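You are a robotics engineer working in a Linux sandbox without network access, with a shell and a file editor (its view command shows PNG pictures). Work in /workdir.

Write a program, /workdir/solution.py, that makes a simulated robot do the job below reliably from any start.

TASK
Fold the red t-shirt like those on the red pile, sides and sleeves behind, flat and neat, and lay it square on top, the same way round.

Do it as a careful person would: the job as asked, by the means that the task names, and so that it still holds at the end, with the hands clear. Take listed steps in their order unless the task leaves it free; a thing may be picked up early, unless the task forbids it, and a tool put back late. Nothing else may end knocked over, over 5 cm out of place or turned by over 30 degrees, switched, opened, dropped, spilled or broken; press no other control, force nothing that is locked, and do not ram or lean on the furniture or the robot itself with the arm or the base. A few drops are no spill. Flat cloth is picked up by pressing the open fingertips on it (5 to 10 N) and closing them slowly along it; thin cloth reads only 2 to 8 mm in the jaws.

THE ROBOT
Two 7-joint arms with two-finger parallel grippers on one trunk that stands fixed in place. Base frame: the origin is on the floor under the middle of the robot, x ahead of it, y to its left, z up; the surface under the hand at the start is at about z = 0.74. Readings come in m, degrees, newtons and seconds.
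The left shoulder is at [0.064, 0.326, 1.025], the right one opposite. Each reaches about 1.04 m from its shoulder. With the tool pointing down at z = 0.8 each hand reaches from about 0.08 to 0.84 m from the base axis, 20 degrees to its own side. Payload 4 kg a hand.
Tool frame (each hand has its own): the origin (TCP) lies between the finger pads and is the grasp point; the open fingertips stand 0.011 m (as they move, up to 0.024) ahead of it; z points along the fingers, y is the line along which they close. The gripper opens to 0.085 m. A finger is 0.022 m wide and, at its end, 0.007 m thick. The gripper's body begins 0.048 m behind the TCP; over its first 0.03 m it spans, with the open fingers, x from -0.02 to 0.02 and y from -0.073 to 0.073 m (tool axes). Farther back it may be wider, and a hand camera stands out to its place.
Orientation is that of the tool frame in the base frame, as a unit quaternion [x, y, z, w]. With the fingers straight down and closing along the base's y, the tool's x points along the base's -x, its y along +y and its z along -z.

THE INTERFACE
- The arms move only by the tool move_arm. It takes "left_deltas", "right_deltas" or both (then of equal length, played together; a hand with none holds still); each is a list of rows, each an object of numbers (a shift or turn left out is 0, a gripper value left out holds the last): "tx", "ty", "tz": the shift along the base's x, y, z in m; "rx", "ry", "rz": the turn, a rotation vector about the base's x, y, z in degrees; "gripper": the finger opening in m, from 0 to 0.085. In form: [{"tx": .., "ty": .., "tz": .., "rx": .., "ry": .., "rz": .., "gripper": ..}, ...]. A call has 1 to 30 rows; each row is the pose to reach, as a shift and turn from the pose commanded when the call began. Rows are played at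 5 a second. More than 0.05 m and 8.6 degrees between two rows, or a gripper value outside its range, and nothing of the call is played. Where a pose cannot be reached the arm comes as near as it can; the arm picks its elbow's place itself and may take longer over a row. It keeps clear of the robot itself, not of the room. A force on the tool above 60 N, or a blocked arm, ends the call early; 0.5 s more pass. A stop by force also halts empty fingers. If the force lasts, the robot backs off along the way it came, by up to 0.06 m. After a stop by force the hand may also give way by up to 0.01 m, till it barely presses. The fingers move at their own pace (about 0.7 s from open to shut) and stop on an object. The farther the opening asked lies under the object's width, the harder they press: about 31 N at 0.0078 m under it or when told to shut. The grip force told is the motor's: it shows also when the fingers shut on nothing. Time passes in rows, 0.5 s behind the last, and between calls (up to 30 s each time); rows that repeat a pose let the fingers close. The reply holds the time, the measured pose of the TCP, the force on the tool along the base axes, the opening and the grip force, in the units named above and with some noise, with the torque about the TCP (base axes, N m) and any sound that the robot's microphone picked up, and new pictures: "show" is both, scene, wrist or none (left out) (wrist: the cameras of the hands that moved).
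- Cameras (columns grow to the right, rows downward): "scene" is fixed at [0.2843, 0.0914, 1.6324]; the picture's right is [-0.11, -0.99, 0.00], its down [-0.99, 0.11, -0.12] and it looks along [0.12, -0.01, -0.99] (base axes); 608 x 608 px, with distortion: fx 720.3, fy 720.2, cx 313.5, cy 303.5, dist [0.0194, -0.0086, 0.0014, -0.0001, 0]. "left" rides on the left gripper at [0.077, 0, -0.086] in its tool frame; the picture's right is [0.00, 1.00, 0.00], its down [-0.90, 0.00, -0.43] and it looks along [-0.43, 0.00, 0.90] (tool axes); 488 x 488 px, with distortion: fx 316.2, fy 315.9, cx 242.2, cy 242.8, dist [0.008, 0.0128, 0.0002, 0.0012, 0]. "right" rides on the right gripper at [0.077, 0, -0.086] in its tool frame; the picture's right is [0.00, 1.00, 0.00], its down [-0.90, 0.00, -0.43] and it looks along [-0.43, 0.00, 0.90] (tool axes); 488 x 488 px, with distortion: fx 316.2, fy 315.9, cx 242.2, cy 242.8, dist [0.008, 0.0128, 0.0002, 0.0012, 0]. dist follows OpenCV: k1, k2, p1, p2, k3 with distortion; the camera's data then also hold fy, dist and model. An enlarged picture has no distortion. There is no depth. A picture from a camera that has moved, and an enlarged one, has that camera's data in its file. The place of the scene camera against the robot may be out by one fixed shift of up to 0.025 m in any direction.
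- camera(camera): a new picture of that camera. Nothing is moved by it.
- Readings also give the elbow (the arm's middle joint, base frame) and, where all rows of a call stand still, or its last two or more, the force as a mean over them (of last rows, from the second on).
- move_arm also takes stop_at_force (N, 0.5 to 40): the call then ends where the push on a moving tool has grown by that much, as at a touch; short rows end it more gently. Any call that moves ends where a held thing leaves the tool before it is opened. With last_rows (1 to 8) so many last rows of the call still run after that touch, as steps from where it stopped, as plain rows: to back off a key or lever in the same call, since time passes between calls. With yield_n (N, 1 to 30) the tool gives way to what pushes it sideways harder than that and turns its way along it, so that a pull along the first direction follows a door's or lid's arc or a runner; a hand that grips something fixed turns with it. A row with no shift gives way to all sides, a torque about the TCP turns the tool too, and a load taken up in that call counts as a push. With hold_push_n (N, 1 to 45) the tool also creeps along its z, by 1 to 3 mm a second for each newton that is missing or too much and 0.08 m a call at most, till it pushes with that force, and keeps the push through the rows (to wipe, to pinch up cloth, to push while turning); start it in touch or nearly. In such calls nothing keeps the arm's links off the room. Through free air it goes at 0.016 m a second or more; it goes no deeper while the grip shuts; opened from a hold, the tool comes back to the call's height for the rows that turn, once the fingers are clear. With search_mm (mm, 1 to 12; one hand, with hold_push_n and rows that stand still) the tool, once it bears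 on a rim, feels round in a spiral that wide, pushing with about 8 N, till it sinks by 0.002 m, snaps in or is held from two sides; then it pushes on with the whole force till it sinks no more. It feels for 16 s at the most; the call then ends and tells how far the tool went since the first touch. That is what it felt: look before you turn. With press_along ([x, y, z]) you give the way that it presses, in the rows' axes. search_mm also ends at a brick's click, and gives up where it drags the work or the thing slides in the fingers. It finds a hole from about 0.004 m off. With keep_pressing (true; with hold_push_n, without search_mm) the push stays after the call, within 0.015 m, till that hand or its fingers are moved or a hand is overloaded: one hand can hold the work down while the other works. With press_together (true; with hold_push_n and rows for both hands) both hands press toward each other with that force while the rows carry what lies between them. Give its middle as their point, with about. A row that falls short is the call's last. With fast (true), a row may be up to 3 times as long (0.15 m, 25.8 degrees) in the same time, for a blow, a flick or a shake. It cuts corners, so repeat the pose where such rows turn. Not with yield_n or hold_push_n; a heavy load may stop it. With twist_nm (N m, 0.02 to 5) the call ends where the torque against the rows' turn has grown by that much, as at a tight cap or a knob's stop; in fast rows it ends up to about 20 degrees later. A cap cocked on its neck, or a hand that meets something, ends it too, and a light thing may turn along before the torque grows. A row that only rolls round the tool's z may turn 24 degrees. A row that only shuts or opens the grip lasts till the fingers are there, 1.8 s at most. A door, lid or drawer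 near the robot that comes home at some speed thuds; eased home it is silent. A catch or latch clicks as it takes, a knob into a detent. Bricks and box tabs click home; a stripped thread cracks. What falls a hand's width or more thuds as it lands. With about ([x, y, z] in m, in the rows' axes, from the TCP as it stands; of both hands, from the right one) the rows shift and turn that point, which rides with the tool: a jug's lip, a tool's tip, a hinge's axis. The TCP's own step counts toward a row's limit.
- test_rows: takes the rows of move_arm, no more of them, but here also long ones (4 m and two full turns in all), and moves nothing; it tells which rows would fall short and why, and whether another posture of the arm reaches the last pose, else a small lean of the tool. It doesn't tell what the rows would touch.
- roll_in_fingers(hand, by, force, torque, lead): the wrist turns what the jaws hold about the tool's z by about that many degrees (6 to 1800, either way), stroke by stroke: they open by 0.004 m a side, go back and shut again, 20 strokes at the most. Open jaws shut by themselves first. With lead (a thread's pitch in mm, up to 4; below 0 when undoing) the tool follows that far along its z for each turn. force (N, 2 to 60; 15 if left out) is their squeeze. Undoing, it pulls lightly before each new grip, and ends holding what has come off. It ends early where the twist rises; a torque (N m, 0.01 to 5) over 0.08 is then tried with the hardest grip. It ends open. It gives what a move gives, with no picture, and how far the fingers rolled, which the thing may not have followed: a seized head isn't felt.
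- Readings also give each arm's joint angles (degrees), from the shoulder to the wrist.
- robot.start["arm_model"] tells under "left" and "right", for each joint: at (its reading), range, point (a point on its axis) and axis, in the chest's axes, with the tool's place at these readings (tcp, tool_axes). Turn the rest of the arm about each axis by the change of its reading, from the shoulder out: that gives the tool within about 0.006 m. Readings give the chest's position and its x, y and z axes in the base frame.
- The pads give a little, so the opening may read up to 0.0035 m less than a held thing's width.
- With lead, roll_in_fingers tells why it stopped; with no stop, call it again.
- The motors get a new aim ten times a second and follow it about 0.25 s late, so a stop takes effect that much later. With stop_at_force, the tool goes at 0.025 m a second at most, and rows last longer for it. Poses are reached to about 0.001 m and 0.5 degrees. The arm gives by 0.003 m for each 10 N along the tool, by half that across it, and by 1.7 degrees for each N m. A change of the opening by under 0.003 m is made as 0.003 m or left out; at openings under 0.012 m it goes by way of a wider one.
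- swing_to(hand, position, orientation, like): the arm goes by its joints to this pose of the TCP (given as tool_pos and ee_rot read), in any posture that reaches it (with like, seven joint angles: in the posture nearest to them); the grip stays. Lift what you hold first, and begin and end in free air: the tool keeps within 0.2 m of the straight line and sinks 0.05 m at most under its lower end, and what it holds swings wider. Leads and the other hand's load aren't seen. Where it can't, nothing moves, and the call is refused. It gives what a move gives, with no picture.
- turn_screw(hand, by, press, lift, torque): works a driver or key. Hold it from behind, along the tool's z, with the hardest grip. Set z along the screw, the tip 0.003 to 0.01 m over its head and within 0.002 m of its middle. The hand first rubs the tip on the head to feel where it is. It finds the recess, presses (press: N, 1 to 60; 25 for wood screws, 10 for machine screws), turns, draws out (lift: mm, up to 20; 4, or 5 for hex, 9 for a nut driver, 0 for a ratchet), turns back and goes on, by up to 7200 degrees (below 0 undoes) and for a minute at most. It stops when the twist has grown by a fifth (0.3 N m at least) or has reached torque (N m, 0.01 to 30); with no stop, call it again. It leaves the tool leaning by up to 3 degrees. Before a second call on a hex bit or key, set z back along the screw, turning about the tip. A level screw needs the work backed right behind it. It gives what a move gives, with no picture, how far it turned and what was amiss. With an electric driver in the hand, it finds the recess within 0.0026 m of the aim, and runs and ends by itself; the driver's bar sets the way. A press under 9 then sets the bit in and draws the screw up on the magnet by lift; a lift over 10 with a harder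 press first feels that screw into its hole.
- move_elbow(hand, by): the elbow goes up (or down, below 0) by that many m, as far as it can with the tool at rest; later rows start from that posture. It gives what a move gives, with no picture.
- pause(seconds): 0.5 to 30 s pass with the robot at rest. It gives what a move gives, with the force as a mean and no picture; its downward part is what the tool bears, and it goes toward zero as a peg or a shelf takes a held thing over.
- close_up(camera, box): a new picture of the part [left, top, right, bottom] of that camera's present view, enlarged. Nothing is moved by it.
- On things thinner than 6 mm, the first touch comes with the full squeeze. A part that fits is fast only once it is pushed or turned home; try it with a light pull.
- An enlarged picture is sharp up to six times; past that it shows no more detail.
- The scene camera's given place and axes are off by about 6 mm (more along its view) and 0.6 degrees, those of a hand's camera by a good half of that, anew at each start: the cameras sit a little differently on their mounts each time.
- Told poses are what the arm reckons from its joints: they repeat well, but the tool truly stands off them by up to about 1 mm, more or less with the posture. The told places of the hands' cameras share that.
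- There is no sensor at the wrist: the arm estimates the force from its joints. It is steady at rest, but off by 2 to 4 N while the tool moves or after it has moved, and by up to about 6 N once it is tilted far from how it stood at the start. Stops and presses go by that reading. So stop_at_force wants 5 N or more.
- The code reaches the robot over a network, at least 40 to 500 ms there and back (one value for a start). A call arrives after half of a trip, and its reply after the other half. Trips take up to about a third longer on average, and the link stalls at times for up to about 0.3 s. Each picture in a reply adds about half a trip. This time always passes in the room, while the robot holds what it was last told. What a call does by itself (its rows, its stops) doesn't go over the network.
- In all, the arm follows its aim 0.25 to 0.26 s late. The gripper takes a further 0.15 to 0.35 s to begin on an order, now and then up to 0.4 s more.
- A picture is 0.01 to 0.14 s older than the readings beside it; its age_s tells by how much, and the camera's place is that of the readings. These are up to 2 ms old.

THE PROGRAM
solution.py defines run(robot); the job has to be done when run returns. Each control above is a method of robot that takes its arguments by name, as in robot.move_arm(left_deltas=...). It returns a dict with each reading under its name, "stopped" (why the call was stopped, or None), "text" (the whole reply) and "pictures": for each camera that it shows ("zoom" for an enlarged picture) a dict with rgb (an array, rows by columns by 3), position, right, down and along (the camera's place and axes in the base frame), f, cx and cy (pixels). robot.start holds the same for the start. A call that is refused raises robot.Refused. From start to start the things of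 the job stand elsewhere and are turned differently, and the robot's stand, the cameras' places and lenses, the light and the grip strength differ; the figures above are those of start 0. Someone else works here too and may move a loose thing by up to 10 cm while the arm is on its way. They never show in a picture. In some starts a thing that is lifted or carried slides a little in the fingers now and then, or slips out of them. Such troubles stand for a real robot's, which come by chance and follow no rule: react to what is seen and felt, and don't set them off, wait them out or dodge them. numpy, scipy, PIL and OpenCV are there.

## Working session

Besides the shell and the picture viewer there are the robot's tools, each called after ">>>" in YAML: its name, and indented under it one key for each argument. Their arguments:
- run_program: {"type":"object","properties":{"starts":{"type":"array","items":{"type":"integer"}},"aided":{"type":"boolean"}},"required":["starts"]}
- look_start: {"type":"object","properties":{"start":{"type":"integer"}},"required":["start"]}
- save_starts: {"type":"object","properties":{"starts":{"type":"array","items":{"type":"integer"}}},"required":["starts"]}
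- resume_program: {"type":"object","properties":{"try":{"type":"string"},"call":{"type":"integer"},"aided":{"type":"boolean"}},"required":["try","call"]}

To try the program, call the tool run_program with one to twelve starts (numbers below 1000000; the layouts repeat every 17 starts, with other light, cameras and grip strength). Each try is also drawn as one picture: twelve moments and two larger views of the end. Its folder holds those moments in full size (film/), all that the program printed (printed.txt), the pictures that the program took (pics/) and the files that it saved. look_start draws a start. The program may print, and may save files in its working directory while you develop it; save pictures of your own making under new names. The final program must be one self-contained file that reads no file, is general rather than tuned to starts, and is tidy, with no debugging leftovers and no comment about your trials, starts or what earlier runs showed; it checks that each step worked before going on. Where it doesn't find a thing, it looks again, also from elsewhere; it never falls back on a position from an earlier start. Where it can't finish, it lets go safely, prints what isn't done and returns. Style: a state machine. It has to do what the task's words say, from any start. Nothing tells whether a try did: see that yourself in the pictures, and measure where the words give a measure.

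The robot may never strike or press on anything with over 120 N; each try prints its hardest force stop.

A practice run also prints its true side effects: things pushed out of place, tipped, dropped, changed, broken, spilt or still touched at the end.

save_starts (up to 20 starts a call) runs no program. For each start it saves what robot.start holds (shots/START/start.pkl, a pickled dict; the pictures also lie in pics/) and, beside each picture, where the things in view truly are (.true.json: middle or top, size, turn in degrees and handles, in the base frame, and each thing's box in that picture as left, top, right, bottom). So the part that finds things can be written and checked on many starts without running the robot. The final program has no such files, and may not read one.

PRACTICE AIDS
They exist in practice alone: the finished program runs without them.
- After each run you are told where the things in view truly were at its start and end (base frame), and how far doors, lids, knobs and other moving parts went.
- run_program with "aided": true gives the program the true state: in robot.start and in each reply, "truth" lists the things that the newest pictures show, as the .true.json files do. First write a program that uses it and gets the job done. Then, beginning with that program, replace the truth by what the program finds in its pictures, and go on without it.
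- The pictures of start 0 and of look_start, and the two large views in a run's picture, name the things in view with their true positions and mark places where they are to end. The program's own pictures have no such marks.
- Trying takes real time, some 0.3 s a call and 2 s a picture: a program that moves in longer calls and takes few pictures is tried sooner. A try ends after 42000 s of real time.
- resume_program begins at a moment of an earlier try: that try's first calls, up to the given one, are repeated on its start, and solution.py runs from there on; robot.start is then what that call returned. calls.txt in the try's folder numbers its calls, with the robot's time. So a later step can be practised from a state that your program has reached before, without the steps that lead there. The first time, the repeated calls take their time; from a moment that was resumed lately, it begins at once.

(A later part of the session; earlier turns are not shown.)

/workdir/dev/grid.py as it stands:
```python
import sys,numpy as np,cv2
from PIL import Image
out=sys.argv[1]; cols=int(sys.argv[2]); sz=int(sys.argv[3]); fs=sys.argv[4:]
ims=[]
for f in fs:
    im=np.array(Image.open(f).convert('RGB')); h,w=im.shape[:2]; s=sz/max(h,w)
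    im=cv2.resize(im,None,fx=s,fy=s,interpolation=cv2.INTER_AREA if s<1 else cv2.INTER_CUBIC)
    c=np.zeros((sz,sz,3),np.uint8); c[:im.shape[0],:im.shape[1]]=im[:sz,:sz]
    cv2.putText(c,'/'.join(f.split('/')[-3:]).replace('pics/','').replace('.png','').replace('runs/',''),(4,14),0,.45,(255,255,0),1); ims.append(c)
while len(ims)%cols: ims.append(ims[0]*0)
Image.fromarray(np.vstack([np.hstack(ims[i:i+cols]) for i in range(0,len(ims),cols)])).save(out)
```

>>> run_program:
  starts: [0,1,2,4,5,7,9,10,11,13,14,15]
  aided: true

```text
start 0: the program ran to its end; ended at 23 s after 6 calls; force stops 0; side effects: none; picture: runs/005_start0/film.png
truly, at the start (base frame, m): red t-shirt middle [0.426, 0.16, 0.781], its own corners (two of the hem, then the upper outer ends) [[0.292, 0.21, 0.742], [0.427, 0.179, 0.741], [0.337, 0.086, 0.743], [0.36, 0.242, 0.741]], the middle of its top edge [0.567, 0.145, 0.749], 13% lying open
truly, at the end (base frame, m): red t-shirt middle [0.426, 0.16, 0.781], its own corners (two of the hem, then the upper outer ends) [[0.292, 0.21, 0.742], [0.427, 0.179, 0.741], [0.337, 0.086, 0.743], [0.36, 0.242, 0.741]], the middle of its top edge [0.567, 0.145, 0.749], 13% lying open
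[0.0 0s] start l [0.47  0.272 1.079] w0.0852 F[0.0, 0.0, 0.0] g0.0 r [ 0.451 -0.09   1.112] w0.0852 F[0.0, 0.0, 0.0] g0.0  J [138 -44  81  86  44 100 129] [ 20  21 -17  69   6  90 143] []
[7.1 18s] swing left l [0.4  0.36 1.3 ] w0.0852 F[2.1, 2.4, 0.4] g0.2 r [ 0.451 -0.09   1.112] w0.0852 F[0.0, -0.2, -0.4] g0.1  J [-2 -6  4 68 -1 98  6] [ 20  21 -17  69   6  90 143] []
[14.7 37s] swing right l [0.4  0.36 1.3 ] w0.0852 F[0.5, 0.3, 0.1] g0.0 r [ 0.4  -0.36  1.3 ] w0.0852 F[0.6, -1.0, 0.2] g0.1  J [-2 -6  4 68 -1 98  6] [-6 -6  1 68 -2 98  6] []
[15.5 41s] look l [0.4   0.361 1.301] w0.0852 F[1.1, 1.3, 0.9] g0.0 r [ 0.4  -0.36  1.3 ] w0.0852 F[0.2, -0.5, 0.9] g0.1  J [-2 -5  5 67 -2 99  6] [-6 -6  2 68 -3 98  7] []
[17.6 49s] look l [0.36  0.619 1.3  ] w0.0852 F[0.4, 2.8, -0.4] g0.0 r [ 0.361 -0.619  1.3  ] w0.0852 F[0.7, 0.0, 0.0] g0.0  J [-19  -1  26  65  -2  90   6] [-23   0  23  65  -3  91   6] []
[20.1 57s] look l [0.618 0.362 1.301] w0.0852 F[1.6, 2.6, 0.1] g0.0 r [ 0.619 -0.362  1.302] w0.0852 F[0.4, 1.3, 0.3] g0.1  J [-3 12  3 55 -4 77  5] [-3 13  3 55 -4 78  5] []
[22.5 64s] look l [0.362 0.168 1.248] w0.0852 F[1.1, 0.6, -2.4] g0.0 r [ 0.361 -0.169  1.249] w0.0852 F[1.6, 0.7, 0.7] g0.1  J [ 21   4 -11  65   4 107 -30] [ 21   4 -10  65   4 107 -30] []

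start 1: the program ran to its end; ended at 25 s after 6 calls; force stops 0; side effects: none; picture: runs/005_start1/film.png
truly, at the start (base frame, m): red t-shirt middle [0.609, 0.198, 0.781], its own corners (two of the hem, then the upper outer ends) [[0.485, 0.27, 0.742], [0.613, 0.217, 0.741], [0.508, 0.141, 0.743], [0.558, 0.29, 0.741]], the middle of its top edge [0.744, 0.159, 0.749], 13% lying open; folded red t-shirt middle [0.704, -0.206, 0.769], turned -108.0 degrees
truly, at the end (base frame, m): red t-shirt middle [0.609, 0.198, 0.781], its own corners (two of the hem, then the upper outer ends) [[0.485, 0.27, 0.742], [0.613, 0.217, 0.741], [0.508, 0.141, 0.743], [0.558, 0.29, 0.741]], the middle of its top edge [0.744, 0.159, 0.749], 13% lying open
[0.0 0s] start l [0.419 0.347 1.11 ] w0.0853 F[0.0, 0.0, 0.0] g0.3 r [ 0.446 -0.112  1.117] w0.0853 F[0.0, 0.0, 0.0] g0.0  J [118 -39  73  90  38 101 138] [ 14  20 -24  71   8  91 144] []
[7.5 18s] swing left l [0.4  0.36 1.3 ] w0.0853 F[0.9, 1.2, 0.9] g0.1 r [ 0.446 -0.112  1.117] w0.0853 F[0.7, -0.9, -0.2] g0.0  J [-4 -6  3 68 -2 98  6] [ 14  20 -24  71   8  91 144] []
[15.4 38s] swing right l [0.4  0.36 1.3 ] w0.0853 F[-0.3, 0.9, -0.5] g0.1 r [ 0.4  -0.36  1.3 ] w0.0853 F[0.1, 0.5, -2.4] g0.0  J [-4 -6  3 68 -2 98  6] [-4 -6  4 68 -2 98  6] []
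[16.4 43s] look l [0.401 0.36  1.3  ] w0.0853 F[0.2, 0.3, -0.1] g0.0 r [ 0.399 -0.36   1.3  ] w0.0853 F[0.4, -0.5, -2.6] g0.1  J [-4 -6  3 68 -2 98  6] [-3 -6  3 68 -2 98  6] []
[19.1 52s] look l [0.359 0.619 1.3  ] w0.0853 F[0.3, -0.3, 1.3] g0.2 r [ 0.361 -0.619  1.3  ] w0.0853 F[-0.8, 0.7, -1.9] g0.1  J [-22   0  24  65  -2  91   5] [-21   0  25  65  -2  90   5] []
[21.9 60s] look l [0.621 0.361 1.3  ] w0.0853 F[0.2, 0.5, 0.2] g0.0 r [ 0.619 -0.362  1.301] w0.0853 F[0.2, -0.7, -0.8] g0.0  J [-2 13  5 55 -5 77  6] [-1 12  5 55 -5 78  6] []
[24.7 68s] look l [0.361 0.17  1.249] w0.0853 F[0.3, 0.5, -0.1] g0.0 r [ 0.362 -0.169  1.248] w0.0853 F[-0.2, 0.0, -0.9] g0.1  J [ 22   3  -9  66   3 107 -30] [ 23   4  -8  66   4 107 -30] []

start 2: the program ran to its end; ended at 25 s after 6 calls; force stops 0; side effects: none; picture: runs/005_start2/film.png
truly, at the start (base frame, m): red t-shirt middle [0.509, -0.376, 0.781], its own corners (two of the hem, then the upper outer ends) [[0.381, -0.311, 0.742], [0.512, -0.357, 0.741], [0.412, -0.439, 0.743], [0.452, -0.287, 0.741]], the middle of its top edge [0.646, -0.407, 0.749], 13% lying open; folded red t-shirt middle [0.589, -0.77, 0.769], turned -73.0 degrees; folded red t-shirt middle [0.593, -0.776, 0.749], turned -75.0 degrees
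truly, at the end (base frame, m): red t-shirt middle [0.509, -0.376, 0.781], its own corners (two of the hem, then the upper outer ends) [[0.381, -0.311, 0.742], [0.512, -0.357, 0.741], [0.412, -0.439, 0.743], [0.452, -0.287, 0.741]], the middle of its top edge [0.646, -0.407, 0.749], 13% lying open
[0.0 0s] start l [ 0.375 -0.004  1.12 ] w0.0851 F[0.0, 0.0, 0.0] g0.1 r [ 0.476 -0.575  1.033] w0.0851 F[0.0, 0.0, 0.0] g0.1  J [ 49  20   4  68  -2  92 135] [  -8   27   36   78  -15   80 -136] []
[7.3 21s] swing left l [0.4  0.36 1.3 ] w0.0851 F[-1.4, -0.6, -1.1] g0.1 r [ 0.476 -0.575  1.033] w0.0851 F[-0.2, -0.6, 0.7] g0.0  J [-3 -6  4 68 -2 98  6] [  -8   27   36   78  -15   80 -136] []
[15.6 43s] swing right l [0.4  0.36 1.3 ] w0.0851 F[-1.4, 0.5, -0.9] g0.0 r [ 0.4  -0.36  1.3 ] w0.0851 F[-0.6, -2.5, -0.1] g0.0  J [-3 -6  4 68 -2 98  6] [-7 -6  1 68 -3 98  7] []
[16.7 49s] look l [0.4  0.36 1.3 ] w0.0851 F[-1.3, 0.7, -0.5] g0.0 r [ 0.4  -0.36  1.3 ] w0.0851 F[-1.8, -1.8, 0.4] g0.1  J [-3 -6  4 68 -2 98  6] [-6 -6  1 68 -2 98  6] []
STOP stopped in row 3 (left hand): the arm was blocked (hand on something outside); the commanded pose is now the measured one
[19.0 57s] look l [0.398 0.482 1.318] w0.0849 F[-3.5, -8.0, 0.8] g0.0 r [ 0.364 -0.591  1.299] w0.0851 F[-0.9, -1.8, 0.4] g0.1 stopped in row 3 (left hand): the arm was blocked (hand on s J [-14  -6  17  67  -9  93  -4] [-22  -2  20  66  -3  92   7] []
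[21.9 65s] look l [0.62  0.362 1.299] w0.0851 F[-3.5, -1.4, -0.6] g0.0 r [ 0.621 -0.359  1.301] w0.0851 F[-1.2, -0.8, 1.0] g0.1  J [-2 14  6 53 -8 80  8] [-3 13  2 55 -3 78  4] []
[24.1 73s] look l [0.36  0.171 1.25 ] w0.0851 F[-1.2, 0.6, -1.0] g0.0 r [ 0.359 -0.17   1.25 ] w0.0851 F[-0.7, 0.0, 0.2] g0.0  J [ 24   4  -8  65   4 107 -30] [ 20   3 -11  66   4 106 -30] []

start 4: the program ran to its end; ended at 21 s after 6 calls; force stops 0; side effects: none; picture: runs/005_start4/film.png
truly, at the start (base frame, m): red t-shirt middle [0.413, -0.352, 0.781], its own corners (two of the hem, then the upper outer ends) [[0.275, -0.313, 0.742], [0.412, -0.333, 0.741], [0.33, -0.433, 0.743], [0.34, -0.276, 0.741]], the middle of its top edge [0.554, -0.356, 0.749], 13% lying open; folded red t-shirt middle [0.491, -0.733, 0.769], turned -97.0 degrees; folded red t-shirt middle [0.494, -0.744, 0.749], turned -100.0 degrees
truly, at the end (base frame, m): red t-shirt middle [0.413, -0.352, 0.781], its own corners (two of the hem, then the upper outer ends) [[0.275, -0.313, 0.742], [0.412, -0.333, 0.741], [0.33, -0.433, 0.743], [0.34, -0.276, 0.741]], the middle of its top edge [0.554, -0.356, 0.749], 13% lying open
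[0.0 0s] start l [ 0.45  -0.091  1.035] w0.0852 F[0.0, 0.0, 0.0] g0.1 r [ 0.433 -0.454  1.078] w0.0852 F[0.0, 0.0, 0.0] g0.0  J [ 50  38   6  54  -4  88 135] [  23   14   54   89  -12   82 -148] []
[7.4 18s] swing left l [0.4  0.36 1.3 ] w0.0852 F[0.1, -1.9, 1.0] g0.1 r [ 0.433 -0.454  1.078] w0.0852 F[-1.5, -0.8, 0.0] g0.2  J [-5 -6  2 68 -2 98  6] [  23   14   54   89  -12   82 -148] []
[15.9 39s] swing right l [0.4  0.36 1.3 ] w0.0852 F[-0.1, -1.5, 0.8] g0.1 r [ 0.4  -0.36  1.3 ] w0.0852 F[-0.6, -2.0, 0.5] g0.0  J [-5 -6  2 68 -2 98  7] [-4 -6  3 68 -2 98  6] []
[16.6 44s] look l [0.399 0.36  1.3  ] w0.0852 F[-0.2, -1.5, 0.7] g0.0 r [ 0.4  -0.36  1.3 ] w0.0852 F[-1.5, -0.5, 1.1] g0.2  J [-5 -6  2 68 -2 98  7] [-4 -6  3 68 -2 98  6] []
STOP stopped in row 3 (left hand): the arm was blocked (hand on something outside); the commanded pose is now the measured one
[18.2 50s] look l [0.386 0.542 1.312] w0.0840 F[-0.3, -10.0, 1.1] g0.1 r [ 0.36  -0.618  1.3  ] w0.0852 F[-0.4, -1.1, 0.5] g0.1 stopped in row 3 (left hand): the arm was blocked (hand on s J [-18  -4  18  66  -4  92  -5] [-22   0  25  64  -4  92   7] []
[20.0 57s] look l [0.62  0.361 1.299] w0.0852 F[-0.6, -1.5, 1.6] g0.0 r [ 0.621 -0.359  1.3  ] w0.0852 F[-0.9, -1.2, -0.7] g0.1  J [-3 14  4 54 -7 79  8] [-1 13  5 55 -5 78  6] []
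[21.4 61s] look l [0.36  0.171 1.25 ] w0.0852 F[0.0, -0.6, 0.5] g0.1 r [ 0.36 -0.17  1.25] w0.0852 F[-1.0, -1.4, 1.7] g0.0  J [ 22   3  -9  66   4 106 -30] [ 23   3  -8  66   4 106 -31] []

start 5: the program ran to its end; ended at 24 s after 6 calls; force stops 0; side effects: none; picture: runs/005_start5/film.png
truly, at the start (base frame, m): red t-shirt middle [0.486, 0.143, 0.781], its own corners (two of the hem, then the upper outer ends) [[0.352, 0.193, 0.742], [0.487, 0.162, 0.741], [0.397, 0.07, 0.743], [0.421, 0.225, 0.741]], the middle of its top edge [0.626, 0.127, 0.749], 13% lying open; folded red t-shirt middle [0.488, -0.279, 0.769], turned -97.0 degrees; folded red t-shirt middle [0.491, -0.291, 0.749], turned -100.0 degrees
truly, at the end (base frame, m): red t-shirt middle [0.486, 0.143, 0.781], its own corners (two of the hem, then the upper outer ends) [[0.352, 0.193, 0.742], [0.487, 0.162, 0.741], [0.397, 0.07, 0.743], [0.421, 0.225, 0.741]], the middle of its top edge [0.626, 0.127, 0.749], 13% lying open
[0.0 0s] start l [0.555 0.388 1.022] w0.0853 F[0.0, 0.0, 0.0] g0.1 r [ 0.454 -0.068  1.104] w0.0853 F[0.0, 0.0, 0.0] g0.1  J [  24   34   56   77  -28   83 -150] [ 23  23 -17  67   7  90 141] []
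[8.7 24s] swing left l [0.4  0.36 1.3 ] w0.0853 F[0.4, 0.9, 0.5] g0.1 r [ 0.454 -0.068  1.104] w0.0853 F[0.1, -0.6, 0.3] g0.1  J [-4 -6  3 68 -2 98  6] [ 23  23 -17  68   7  90 141] []
[16.2 45s] swing right l [0.4  0.36 1.3 ] w0.0853 F[1.1, 0.3, -0.8] g0.0 r [ 0.4  -0.36  1.3 ] w0.0853 F[0.3, 1.0, -0.9] g0.1  J [-4 -6  3 68 -2 98  6] [-1 -6  6 68 -2 98  6] []
[17.1 51s] look l [0.4  0.36 1.3 ] w0.0853 F[1.8, 1.8, 0.5] g0.1 r [ 0.4  -0.36  1.3 ] w0.0853 F[1.0, 1.3, -0.6] g0.0  J [-4 -6  3 68 -2 98  6] [-1 -6  6 68 -2 98  6] []
[19.4 59s] look l [0.36 0.62 1.3 ] w0.0853 F[1.3, 2.6, -0.2] g0.1 r [ 0.361 -0.619  1.3  ] w0.0853 F[-0.4, 0.3, -0.7] g0.0  J [-21   0  25  65  -3  90   6] [-23   0  23  64  -2  91   5] []
[21.9 66s] look l [0.62  0.361 1.301] w0.0853 F[1.1, 1.5, 0.0] g0.1 r [ 0.618 -0.362  1.301] w0.0853 F[0.8, 0.7, -0.2] g0.0  J [-1 13  5 55 -4 78  5] [-3 12  4 56 -4 77  6] []
[23.6 71s] look l [0.359 0.17  1.251] w0.0853 F[0.8, 2.0, 0.6] g0.0 r [ 0.36  -0.171  1.25 ] w0.0853 F[0.2, -1.3, 0.5] g0.1  J [ 23   3  -9  66   4 106 -30] [ 22   4 -10  65   4 107 -30] []

start 7: the program ran to its end; ended at 22 s after 6 calls; force stops 0; side effects: none; picture: runs/005_start7/film.png
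truly, at the start (base frame, m): red t-shirt middle [0.56, 0.465, 0.781], its own corners (two of the hem, then the upper outer ends) [[0.44, 0.544, 0.742], [0.565, 0.483, 0.741], [0.456, 0.414, 0.743], [0.514, 0.56, 0.741]], the middle of its top edge [0.693, 0.419, 0.749], 13% lying open; folded red t-shirt middle [0.525, -0.012, 0.769], turned -68.0 degrees; folded red t-shirt middle [0.529, -0.024, 0.749], turned -71.0 degrees
truly, at the end (base frame, m): red t-shirt middle [0.56, 0.465, 0.781], its own corners (two of the hem, then the upper outer ends) [[0.44, 0.544, 0.742], [0.565, 0.483, 0.741], [0.456, 0.414, 0.743], [0.514, 0.56, 0.741]], the middle of its top edge [0.693, 0.419, 0.749], 13% lying open
[0.0 0s] start l [0.474 0.585 1.038] w0.0853 F[0.0, 0.0, 0.0] g0.1 r [0.375 0.029 0.993] w0.0853 F[0.0, 0.0, 0.0] g0.0  J [ -13   26   31   77  -13   80 -137] [ 48  25   0  84   0  71 131] []
[8.0 22s] swing left l [0.4  0.36 1.3 ] w0.0853 F[2.1, -0.4, 0.5] g0.0 r [0.375 0.029 0.993] w0.0853 F[-1.3, 0.9, 1.1] g0.1  J [-4 -6  3 68 -2 98  6] [ 48  25   0  84   0  71 131] []
[15.0 41s] swing right l [0.4  0.36 1.3 ] w0.0853 F[1.7, -0.4, 0.8] g0.1 r [ 0.4  -0.36  1.3 ] w0.0853 F[-0.6, 0.8, 2.4] g0.0  J [-4 -6  3 68 -2 98  6] [-5 -6  2 68 -2 98  7] []
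[15.8 46s] look l [0.4  0.36 1.3 ] w0.0853 F[2.2, -0.9, 0.1] g0.2 r [ 0.4  -0.36  1.3 ] w0.0853 F[-0.1, 0.2, 1.3] g0.1  J [-4 -6  2 68 -2 98  6] [-5 -6  2 68 -2 98  6] []
[17.2 52s] look l [0.36  0.621 1.299] w0.0853 F[0.4, -0.8, -0.3] g0.2 r [ 0.36 -0.62  1.3 ] w0.0853 F[0.0, 0.8, 1.4] g0.1  J [-22   0  25  64  -3  91   6] [-23   0  24  64  -4  91   6] []
[19.5 60s] look l [0.62  0.361 1.301] w0.0853 F[1.3, -2.2, 1.9] g0.1 r [ 0.619 -0.361  1.301] w0.0853 F[-0.5, 1.5, 0.9] g0.2  J [-2 12  5 55 -4 77  5] [-2 12  4 56 -4 77  5] []
[21.8 68s] look l [0.362 0.169 1.248] w0.0853 F[0.4, 0.5, 1.8] g0.1 r [ 0.362 -0.168  1.249] w0.0853 F[0.1, -1.4, 1.1] g0.1  J [ 22   4  -9  66   3 106 -30] [ 22   4 -10  65   4 107 -30] []

start 9: the program ran to its end; ended at 26 s after 6 calls; force stops 0; side effects: none; picture: runs/005_start9/film.png
truly, at the start (base frame, m): red t-shirt middle [0.499, -0.104, 0.781], its own corners (two of the hem, then the upper outer ends) [[0.355, -0.098, 0.742], [0.493, -0.086, 0.741], [0.436, -0.201, 0.743], [0.411, -0.046, 0.741]], the middle of its top edge [0.637, -0.076, 0.749], 13% lying open
truly, at the end (base frame, m): red t-shirt middle [0.499, -0.104, 0.781], its own corners (two of the hem, then the upper outer ends) [[0.355, -0.098, 0.742], [0.493, -0.086, 0.741], [0.436, -0.201, 0.743], [0.411, -0.046, 0.741]], the middle of its top edge [0.637, -0.076, 0.749], 13% lying open
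[0.0 0s] start l [0.53  0.121 1.014] w0.0851 F[0.0, 0.0, 0.0] g0.0 r [ 0.409 -0.21   1.084] w0.0851 F[0.0, 0.0, 0.0] g0.0  J [  6  33 -33  72  18  79 143] [-33  21 -73  89  20  85 140] []
[7.7 20s] swing left l [0.4  0.36 1.3 ] w0.0851 F[-0.8, -0.2, -0.5] g0.1 r [ 0.409 -0.21   1.084] w0.0851 F[0.2, -1.0, 0.0] g0.1  J [-8 -6 -1 68 -3 98  7] [-33  21 -73  89  20  85 140] []
[15.5 39s] swing right l [0.4  0.36 1.3 ] w0.0851 F[-1.8, -0.6, -2.4] g0.0 r [ 0.4  -0.36  1.3 ] w0.0851 F[-0.1, 1.1, 0.6] g0.0  J [-8 -6 -1 68 -3 98  7] [-8 -6  0 68 -3 98  7] []
[16.6 45s] look l [0.4  0.36 1.3 ] w0.0851 F[-0.7, 0.8, -0.7] g0.1 r [ 0.4   -0.359  1.3  ] w0.0851 F[-0.2, 0.5, 0.3] g0.1  J [-8 -6 -1 68 -3 98  7] [-8 -6  0 68 -2 98  6] []
[19.3 54s] look l [0.36 0.62 1.3 ] w0.0851 F[-0.4, 1.8, -2.7] g0.0 r [ 0.36  -0.621  1.3  ] w0.0851 F[0.8, 0.1, -0.7] g0.0  J [-25   0  21  65  -2  90   6] [-25   0  22  65  -3  90   6] []
[22.3 63s] look l [0.619 0.361 1.3  ] w0.0851 F[-0.1, -0.8, -1.3] g0.0 r [ 0.62  -0.361  1.301] w0.0851 F[0.9, 1.2, -1.2] g0.0  J [-4 13  1 55 -3 78  5] [-4 13  2 55 -3 78  5] []
[25.0 71s] look l [0.361 0.17  1.25 ] w0.0851 F[-1.8, -0.2, 0.7] g0.1 r [ 0.362 -0.169  1.249] w0.0851 F[0.4, 0.0, 0.6] g0.1  J [ 19   4 -12  65   4 107 -31] [ 20   4 -12  65   4 107 -30] []

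start 10: the program ran to its end; ended at 22 s after 6 calls; force stops 0; side effects: none; picture: runs/005_start10/film.png
truly, at the start (base frame, m): red t-shirt middle [0.592, -0.201, 0.781], its own corners (two of the hem, then the upper outer ends) [[0.475, -0.118, 0.742], [0.598, -0.183, 0.741], [0.487, -0.249, 0.743], [0.55, -0.104, 0.741]], the middle of its top edge [0.724, -0.252, 0.749], 13% lying open
truly, at the end (base frame, m): red t-shirt middle [0.592, -0.201, 0.781], its own corners (two of the hem, then the upper outer ends) [[0.475, -0.118, 0.742], [0.598, -0.183, 0.741], [0.487, -0.249, 0.743], [0.55, -0.104, 0.741]], the middle of its top edge [0.724, -0.252, 0.749], 13% lying open
[0.0 0s] start l [0.452 0.082 1.078] w0.0851 F[0.0, 0.0, 0.0] g0.0 r [ 0.446 -0.31   1.039] w0.0851 F[0.0, 0.0, 0.0] g0.0  J [ 19  22 -20  74   8  85 141] [-48  38 -90  93  38  87 137] []
[7.6 21s] swing left l [0.4  0.36 1.3 ] w0.0851 F[1.0, -1.2, -1.0] g0.1 r [ 0.446 -0.31   1.039] w0.0851 F[0.6, 0.5, 0.3] g0.0  J [-1 -6  6 68 -2 98  6] [-48  38 -90  93  38  87 137] []
[14.9 43s] swing right l [0.4  0.36 1.3 ] w0.0851 F[-0.1, 0.0, -1.3] g0.0 r [ 0.4  -0.36  1.3 ] w0.0851 F[0.9, -1.0, -3.0] g0.1  J [-1 -6  6 68 -2 98  6] [-11  -6  -3  67  -3  98   7] []
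[15.7 48s] look l [0.4  0.36 1.3 ] w0.0851 F[-0.1, -0.7, -0.4] g0.0 r [ 0.4  -0.36  1.3 ] w0.0851 F[0.0, -1.7, -1.4] g0.0  J [-6 -6  1 68 -2 98  6] [-11  -6  -2  68  -4  98   8] []
[17.9 56s] look l [0.36 0.62 1.3 ] w0.0851 F[0.5, 0.2, 0.5] g0.1 r [ 0.36  -0.619  1.3  ] w0.0851 F[0.2, -0.6, -3.1] g0.0  J [-24   0  23  65  -3  90   6] [-23   0  23  65  -2  90   5] []
[20.4 64s] look l [0.619 0.362 1.302] w0.0851 F[2.3, -0.6, -1.8] g0.1 r [ 0.62 -0.36  1.3 ] w0.0851 F[-0.5, -0.8, -0.6] g0.1  J [-3 13  3 55 -4 78  5] [-3 13  3 55 -4 77  5] []
[22.1 69s] look l [0.359 0.17  1.25 ] w0.0851 F[-1.2, -1.7, 0.1] g0.1 r [ 0.36 -0.17  1.25] w0.0851 F[-0.3, -1.9, -0.1] g0.0  J [ 21   3 -10  66   3 106 -30] [ 21   3 -10  66   4 107 -30] []

start 11: the program ran to its end; ended at 23 s after 6 calls; force stops 0; side effects: none; picture: runs/005_start11/film.png
truly, at the start (base frame, m): red t-shirt middle [0.451, 0.17, 0.781], its own corners (two of the hem, then the upper outer ends) [[0.335, 0.254, 0.742], [0.457, 0.188, 0.741], [0.346, 0.123, 0.743], [0.409, 0.267, 0.741]], the middle of its top edge [0.583, 0.119, 0.749], 13% lying open; folded red t-shirt middle [0.488, -0.253, 0.769], turned -106.0 degrees; folded red t-shirt middle [0.488, -0.254, 0.749], turned -108.0 degrees
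truly, at the end (base frame, m): red t-shirt middle [0.451, 0.17, 0.781], its own corners (two of the hem, then the upper outer ends) [[0.335, 0.254, 0.742], [0.457, 0.188, 0.741], [0.346, 0.123, 0.743], [0.409, 0.267, 0.741]], the middle of its top edge [0.583, 0.119, 0.749], 13% lying open
[0.0 0s] start l [0.455 0.298 1.088] w0.0851 F[0.0, 0.0, 0.0] g0.1 r [ 0.445 -0.117  1.042] w0.0851 F[0.0, 0.0, 0.0] g0.1  J [-45  39 -94  84  40  97 135] [  6  22 -33  84  12  78 140] []
[7.3 21s] swing left l [0.4  0.36 1.3 ] w0.0851 F[1.1, 2.1, 2.4] g0.1 r [ 0.445 -0.117  1.042] w0.0851 F[-0.7, 1.0, -1.5] g0.1  J [-9 -6 -1 68 -3 98  7] [  6  22 -33  84  12  78 140] []
[14.8 41s] swing right l [0.4  0.36 1.3 ] w0.0851 F[0.0, 1.7, 1.4] g0.1 r [ 0.4  -0.36  1.3 ] w0.0851 F[0.8, 0.6, -1.4] g0.2  J [-9 -6 -1 68 -3 98  7] [-10  -6  -2  68  -3  98   7] []
[15.6 46s] look l [0.4  0.36 1.3 ] w0.0851 F[0.1, 1.8, 1.4] g0.1 r [ 0.4  -0.36  1.3 ] w0.0851 F[0.3, 1.1, 0.0] g0.1  J [-9 -6 -1 68 -3 98  7] [-10  -6  -2  68  -3  98   7] []
[17.8 54s] look l [0.36  0.621 1.3  ] w0.0851 F[-0.2, 2.0, 1.4] g0.0 r [ 0.36  -0.618  1.3  ] w0.0851 F[1.4, -0.5, 0.7] g0.0  J [-26   0  20  65  -3  90   6] [-26   0  19  65  -2  91   5] []
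[20.2 61s] look l [0.62 0.36 1.3 ] w0.0851 F[-0.7, 2.4, 0.2] g0.0 r [ 0.618 -0.362  1.3  ] w0.0851 F[1.3, 0.1, -0.9] g0.0  J [-4 13  0 56 -3 77  4] [-5 12  0 56 -2 77  4] []
[22.7 69s] look l [0.36 0.17 1.25] w0.0851 F[1.1, 0.2, 0.4] g0.0 r [ 0.361 -0.169  1.249] w0.0851 F[0.0, -0.3, -0.8] g0.1  J [ 19   4 -12  65   3 107 -30] [ 18   4 -13  65   4 107 -30] []

start 13: the program ran to its end; ended at 24 s after 6 calls; force stops 0; side effects: none; picture: runs/005_start13/film.png
truly, at the start (base frame, m): red t-shirt middle [0.424, -0.223, 0.781], its own corners (two of the hem, then the upper outer ends) [[0.28, -0.219, 0.742], [0.418, -0.205, 0.741], [0.362, -0.321, 0.743], [0.335, -0.166, 0.741]], the middle of its top edge [0.561, -0.193, 0.749], 13% lying open; folded red t-shirt middle [0.497, -0.558, 0.769], turned -96.0 degrees; folded red t-shirt middle [0.501, -0.572, 0.749], turned -98.0 degrees
truly, at the end (base frame, m): red t-shirt middle [0.424, -0.223, 0.781], its own corners (two of the hem, then the upper outer ends) [[0.28, -0.219, 0.742], [0.418, -0.205, 0.741], [0.362, -0.321, 0.743], [0.335, -0.166, 0.741]], the middle of its top edge [0.561, -0.193, 0.749], 13% lying open
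[0.0 0s] start l [0.541 0.049 1.069] w0.0852 F[0.0, 0.0, 0.0] g0.1 r [ 0.492 -0.426  1.091] w0.0852 F[0.0, 0.0, 0.0] g0.1  J [ 22  37 -19  52  11  92 143] [  29   27   69   78  -25   91 -143] []
[7.6 18s] swing left l [0.4  0.36 1.3 ] w0.0852 F[0.5, 1.1, -1.1] g0.0 r [ 0.492 -0.426  1.091] w0.0852 F[-1.2, 0.4, 0.4] g0.1  J [-1 -6  5 68 -2 98  6] [  29   27   69   78  -25   91 -143] []
[16.0 39s] swing right l [0.4  0.36 1.3 ] w0.0852 F[-0.4, 0.8, -0.8] g0.0 r [ 0.4  -0.36  1.3 ] w0.0852 F[-1.4, -2.0, -2.0] g0.1  J [-1 -6  5 68 -1 98  6] [-5 -6  2 68 -2 98  6] []
[16.8 44s] look l [0.401 0.36  1.299] w0.0852 F[0.4, 1.9, -0.3] g0.1 r [ 0.4  -0.36  1.3 ] w0.0852 F[-1.1, -1.6, -1.6] g0.0  J [-1 -6  5 68 -2 98  6] [-5 -6  2 68 -2 98  7] []
[19.0 52s] look l [0.36  0.62  1.301] w0.0852 F[-1.3, 0.9, -1.3] g0.1 r [ 0.359 -0.621  1.3  ] w0.0852 F[-0.7, 0.0, 0.5] g0.0  J [-23   0  23  65  -2  90   6] [-23   0  24  64  -3  91   6] []
[21.4 59s] look l [0.619 0.361 1.301] w0.0852 F[1.1, -0.2, -2.4] g0.1 r [ 0.62  -0.361  1.301] w0.0852 F[-0.2, -0.7, -1.4] g0.0  J [-3 13  3 55 -4 78  5] [-2 13  4 55 -4 78  5] []
[23.7 66s] look l [0.362 0.17  1.249] w0.0852 F[-0.9, 1.9, -0.1] g0.0 r [ 0.362 -0.169  1.249] w0.0852 F[-2.1, -0.7, -0.2] g0.1  J [ 21   4 -10  65   3 107 -30] [ 22   4 -10  66   3 106 -30] []

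start 14: the program ran to its end; ended at 21 s after 6 calls; force stops 0; side effects: none; picture: runs/005_start14/film.png
truly, at the start (base frame, m): red t-shirt middle [0.59, -0.126, 0.781], its own corners (two of the hem, then the upper outer ends) [[0.447, -0.117, 0.742], [0.586, -0.108, 0.741], [0.526, -0.222, 0.743], [0.504, -0.066, 0.741]], the middle of its top edge [0.729, -0.101, 0.749], 13% lying open
truly, at the end (base frame, m): red t-shirt middle [0.59, -0.126, 0.781], its own corners (two of the hem, then the upper outer ends) [[0.447, -0.117, 0.742], [0.586, -0.108, 0.741], [0.526, -0.222, 0.743], [0.504, -0.066, 0.741]], the middle of its top edge [0.729, -0.101, 0.749], 13% lying open
[0.0 0s] start l [0.445 0.115 1.043] w0.0851 F[0.0, 0.0, 0.0] g0.2 r [ 0.411 -0.207  1.095] w0.0851 F[0.0, 0.0, 0.0] g0.0  J [  6  22 -33  83  12  78 140] [-33  21 -73  87  20  87 140] []
[7.5 18s] swing left l [0.4   0.36  1.301] w0.0851 F[0.1, -0.5, 1.5] g0.0 r [ 0.411 -0.207  1.095] w0.0851 F[0.7, -0.1, -0.5] g0.0  J [-10  -6  -2  68  -3  98   7] [-33  21 -73  87  20  87 140] []
[14.9 38s] swing right l [0.4  0.36 1.3 ] w0.0851 F[-1.2, 0.5, 1.1] g0.0 r [ 0.4  -0.36  1.3 ] w0.0851 F[-1.2, 2.2, -0.8] g0.1  J [-10  -6  -2  68  -3  98   7] [-7 -6  0 68 -2 98  7] []
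[15.7 43s] look l [0.4   0.359 1.299] w0.0851 F[-0.2, 0.0, 1.6] g0.2 r [ 0.4  -0.36  1.3 ] w0.0851 F[-1.1, 1.4, -0.4] g0.1  J [-10  -6  -2  68  -3  98   7] [-8 -6  0 68 -3 98  7] []
[17.2 51s] look l [0.36  0.621 1.301] w0.0851 F[-0.8, 0.7, 1.4] g0.0 r [ 0.36 -0.62  1.3 ] w0.0851 F[1.2, -1.0, -1.0] g0.1  J [-27   0  20  64  -3  91   6] [-24   0  22  65  -2  91   6] []
[19.2 57s] look l [0.62  0.359 1.301] w0.0851 F[0.4, -0.8, 2.5] g0.0 r [ 0.621 -0.359  1.3  ] w0.0851 F[0.6, 1.5, -0.1] g0.1  J [-5 12  0 55 -2 77  4] [-3 13  2 55 -3 77  5] []
[20.7 62s] look l [0.36 0.17 1.25] w0.0851 F[0.8, -0.4, 2.0] g0.1 r [ 0.359 -0.171  1.25 ] w0.0851 F[-1.8, 0.1, -0.6] g0.1  J [ 18   3 -13  66   4 106 -30] [ 20   3 -11  66   4 106 -30] []

start 15: the program ran to its end; ended at 25 s after 6 calls; force stops 0; side effects: none; picture: runs/005_start15/film.png
truly, at the start (base frame, m): red t-shirt middle [0.516, -0.534, 0.781], its own corners (two of the hem, then the upper outer ends) [[0.471, -0.397, 0.742], [0.531, -0.523, 0.741], [0.403, -0.509, 0.743], [0.539, -0.431, 0.741]], the middle of its top edge [0.59, -0.653, 0.749], 13% lying open; folded red t-shirt middle [0.26, -0.743, 0.769], turned -122.0 degrees; folded red t-shirt middle [0.262, -0.747, 0.749], turned -125.0 degrees
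truly, at the end (base frame, m): red t-shirt middle [0.516, -0.534, 0.781], its own corners (two of the hem, then the upper outer ends) [[0.471, -0.397, 0.742], [0.531, -0.523, 0.741], [0.403, -0.509, 0.743], [0.539, -0.431, 0.741]], the middle of its top edge [0.59, -0.653, 0.749], 13% lying open
[0.0 0s] start l [ 0.543 -0.008  1.066] w0.0853 F[0.0, 0.0, 0.0] g0.0 r [ 0.363 -0.56   1.07 ] w0.0853 F[0.0, 0.0, 0.0] g0.1  J [ 35  41   0  43   0  96 145] [ -20   10   21   92   -4   79 -139] []
[7.8 22s] swing left l [0.4  0.36 1.3 ] w0.0853 F[1.9, 1.1, -0.6] g0.0 r [ 0.363 -0.56   1.07 ] w0.0853 F[0.6, -0.9, -0.3] g0.1  J [-6 -6  1 68 -2 98  6] [ -20   10   21   92   -4   79 -139] []
[16.0 44s] swing right l [0.4  0.36 1.3 ] w0.0853 F[0.9, 0.3, 1.4] g0.0 r [ 0.399 -0.36   1.3  ] w0.0853 F[-0.2, -2.1, -2.0] g0.0  J [-6 -6  1 68 -2 98  6] [-6 -6  2 68 -2 98  6] []
[16.9 50s] look l [0.4  0.36 1.3 ] w0.0853 F[1.5, -0.3, 0.2] g0.0 r [ 0.401 -0.36   1.3  ] w0.0853 F[-1.4, -1.9, -1.0] g0.0  J [-6 -6  2 68 -3 98  7] [-6 -6  2 68 -2 98  6] []
[19.3 58s] look l [0.361 0.619 1.299] w0.0853 F[0.9, 0.2, -0.1] g0.1 r [ 0.36 -0.62  1.3 ] w0.0853 F[0.3, -2.3, -0.5] g0.1  J [-23   0  23  65  -2  90   5] [-23   0  23  65  -2  90   6] []
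[21.9 65s] look l [0.618 0.363 1.301] w0.0853 F[0.9, 0.0, -0.1] g0.0 r [ 0.619 -0.362  1.301] w0.0853 F[-2.1, -0.2, -2.2] g0.0  J [-3 12  3 55 -4 77  5] [-2 13  4 55 -4 78  5] []
[24.6 73s] look l [0.361 0.168 1.249] w0.0853 F[0.3, 0.8, 1.5] g0.0 r [ 0.361 -0.168  1.249] w0.0853 F[-0.2, -3.5, -0.7] g0.1  J [ 21   4 -10  65   4 107 -30] [ 22   4 -10  66   4 106 -30] []
```

```bash
cd /workdir; cat > dev/vis.py <<'E'
import numpy as np,cv2,pickle,json
from PIL import Image
def load(png):
    p=json.load(open(png.replace('.png','.json'))); p={k:(np.array(v) if isinstance(v,list) else v) for k,v in p.items()}
    p['rgb']=np.array(Image.open(png).convert('RGB')); return p
def project(p,P):
    d=P-np.asarray(p['position']); z=d@p['along']; zz=np.where(z>0.02,z,np.nan)
    x=d@p['right']/zz; y=d@p['down']/zz
    k=p.get('dist'); 
    if k is not None:
        r2=np.minimum(x*x+y*y,2); s=1+k[0]*r2+k[1]*r2*r2
        x,y=x*s+2*k[2]*x*y+k[3]*(r2+2*x*x),y*s+k[2]*(r2+2*y*y)+2*k[3]*x*y
    return np.stack([p['f']*x+p['cx'],p.get('fy',p['f'])*y+p['cy']],-1)
def back(p,uv,z=0.74):
    uv=np.asarray(uv,float); d=p['along']+(uv[...,:1]-p['cx'])/p['f']*p['right']+(uv[...,1:]-p['cy'])/p['f']*p['down']
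    return p['position']+d*((z-p['position'][2])/d[...,2:])
def ortho(p,x0=1.4,x1=0.0,y0=1.3,y1=-1.3,res=0.004,z=0.742):
    X,Y=np.meshgrid(np.arange(x0,x1,-res),np.arange(y0,y1,-res),indexing='ij')
    uv=np.nan_to_num(project(p,np.stack([X,Y,X*0+z],-1)),nan=-9).astype(np.float32)
    return cv2.remap(p['rgb'],uv[...,0],uv[...,1],cv2.INTER_LINEAR),uv
E
cat > dev/sv.py <<'E'
import sys; sys.path.insert(0,'dev')
from vis import *
out=[]
for s in (0,1,2,4,5,7,9,10,11,13,14,15):
    L=pickle.load(open(f'runs/005_start{s}/survey.pkl','rb')); acc=None
    for c,p in L:
        if c not in('left','right'): continue
        im,uv=ortho(p); u,v=uv[...,0],uv[...,1]
        w=((u>1)&(u<486)&(v>1)&(v<440)&((v<285)|((u>150)&(u<335))))*(1/(1+((u-244)**2+(v-200)**2)/1e4))
        if acc is None: acc=im*0; W=w*0
        m=w>W; acc[m]=im[m]; W=np.maximum(W,w)
    for x in np.arange(0,1.4,.2): cv2.line(acc,(0,int((1.4-x)/.004)),(8,int((1.4-x)/.004)),(0,255,0))
    for y in np.arange(-1.2,1.3,.2): cv2.line(acc,(int((1.3-y)/.004),340),(int((1.3-y)/.004),350),(0,255,0))
    for y in(.33,-.33):
        for r in (.72,.95): cv2.circle(acc,(int((1.3-y)/.004),int(1.34/.004)),int(r/.004),(0,200,255) if y>0 else (255,255,0))
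    cv2.putText(acc,str(s),(5,20),0,.7,(255,255,0),2); out.append(acc)
Image.fromarray(np.vstack([np.hstack(out[i:i+3]) for i in range(0,12,3)])).save('dev/g.png')
E
python3 dev/sv.py; python3 dev/grid.py dev/g2.png 4 480 runs/005_start2/pics/00[1-9]_left.png runs/005_start15/pics/00[1-9]_left.png; ls runs/005_start2/pics | grep png
```

```text
000_left.png
000_right.png
000_scene.png
005_left.png
005_right.png
005_scene.png
006_left.png
006_right.png
006_scene.png
007_left.png
007_right.png
008_left.png
008_right.png
```

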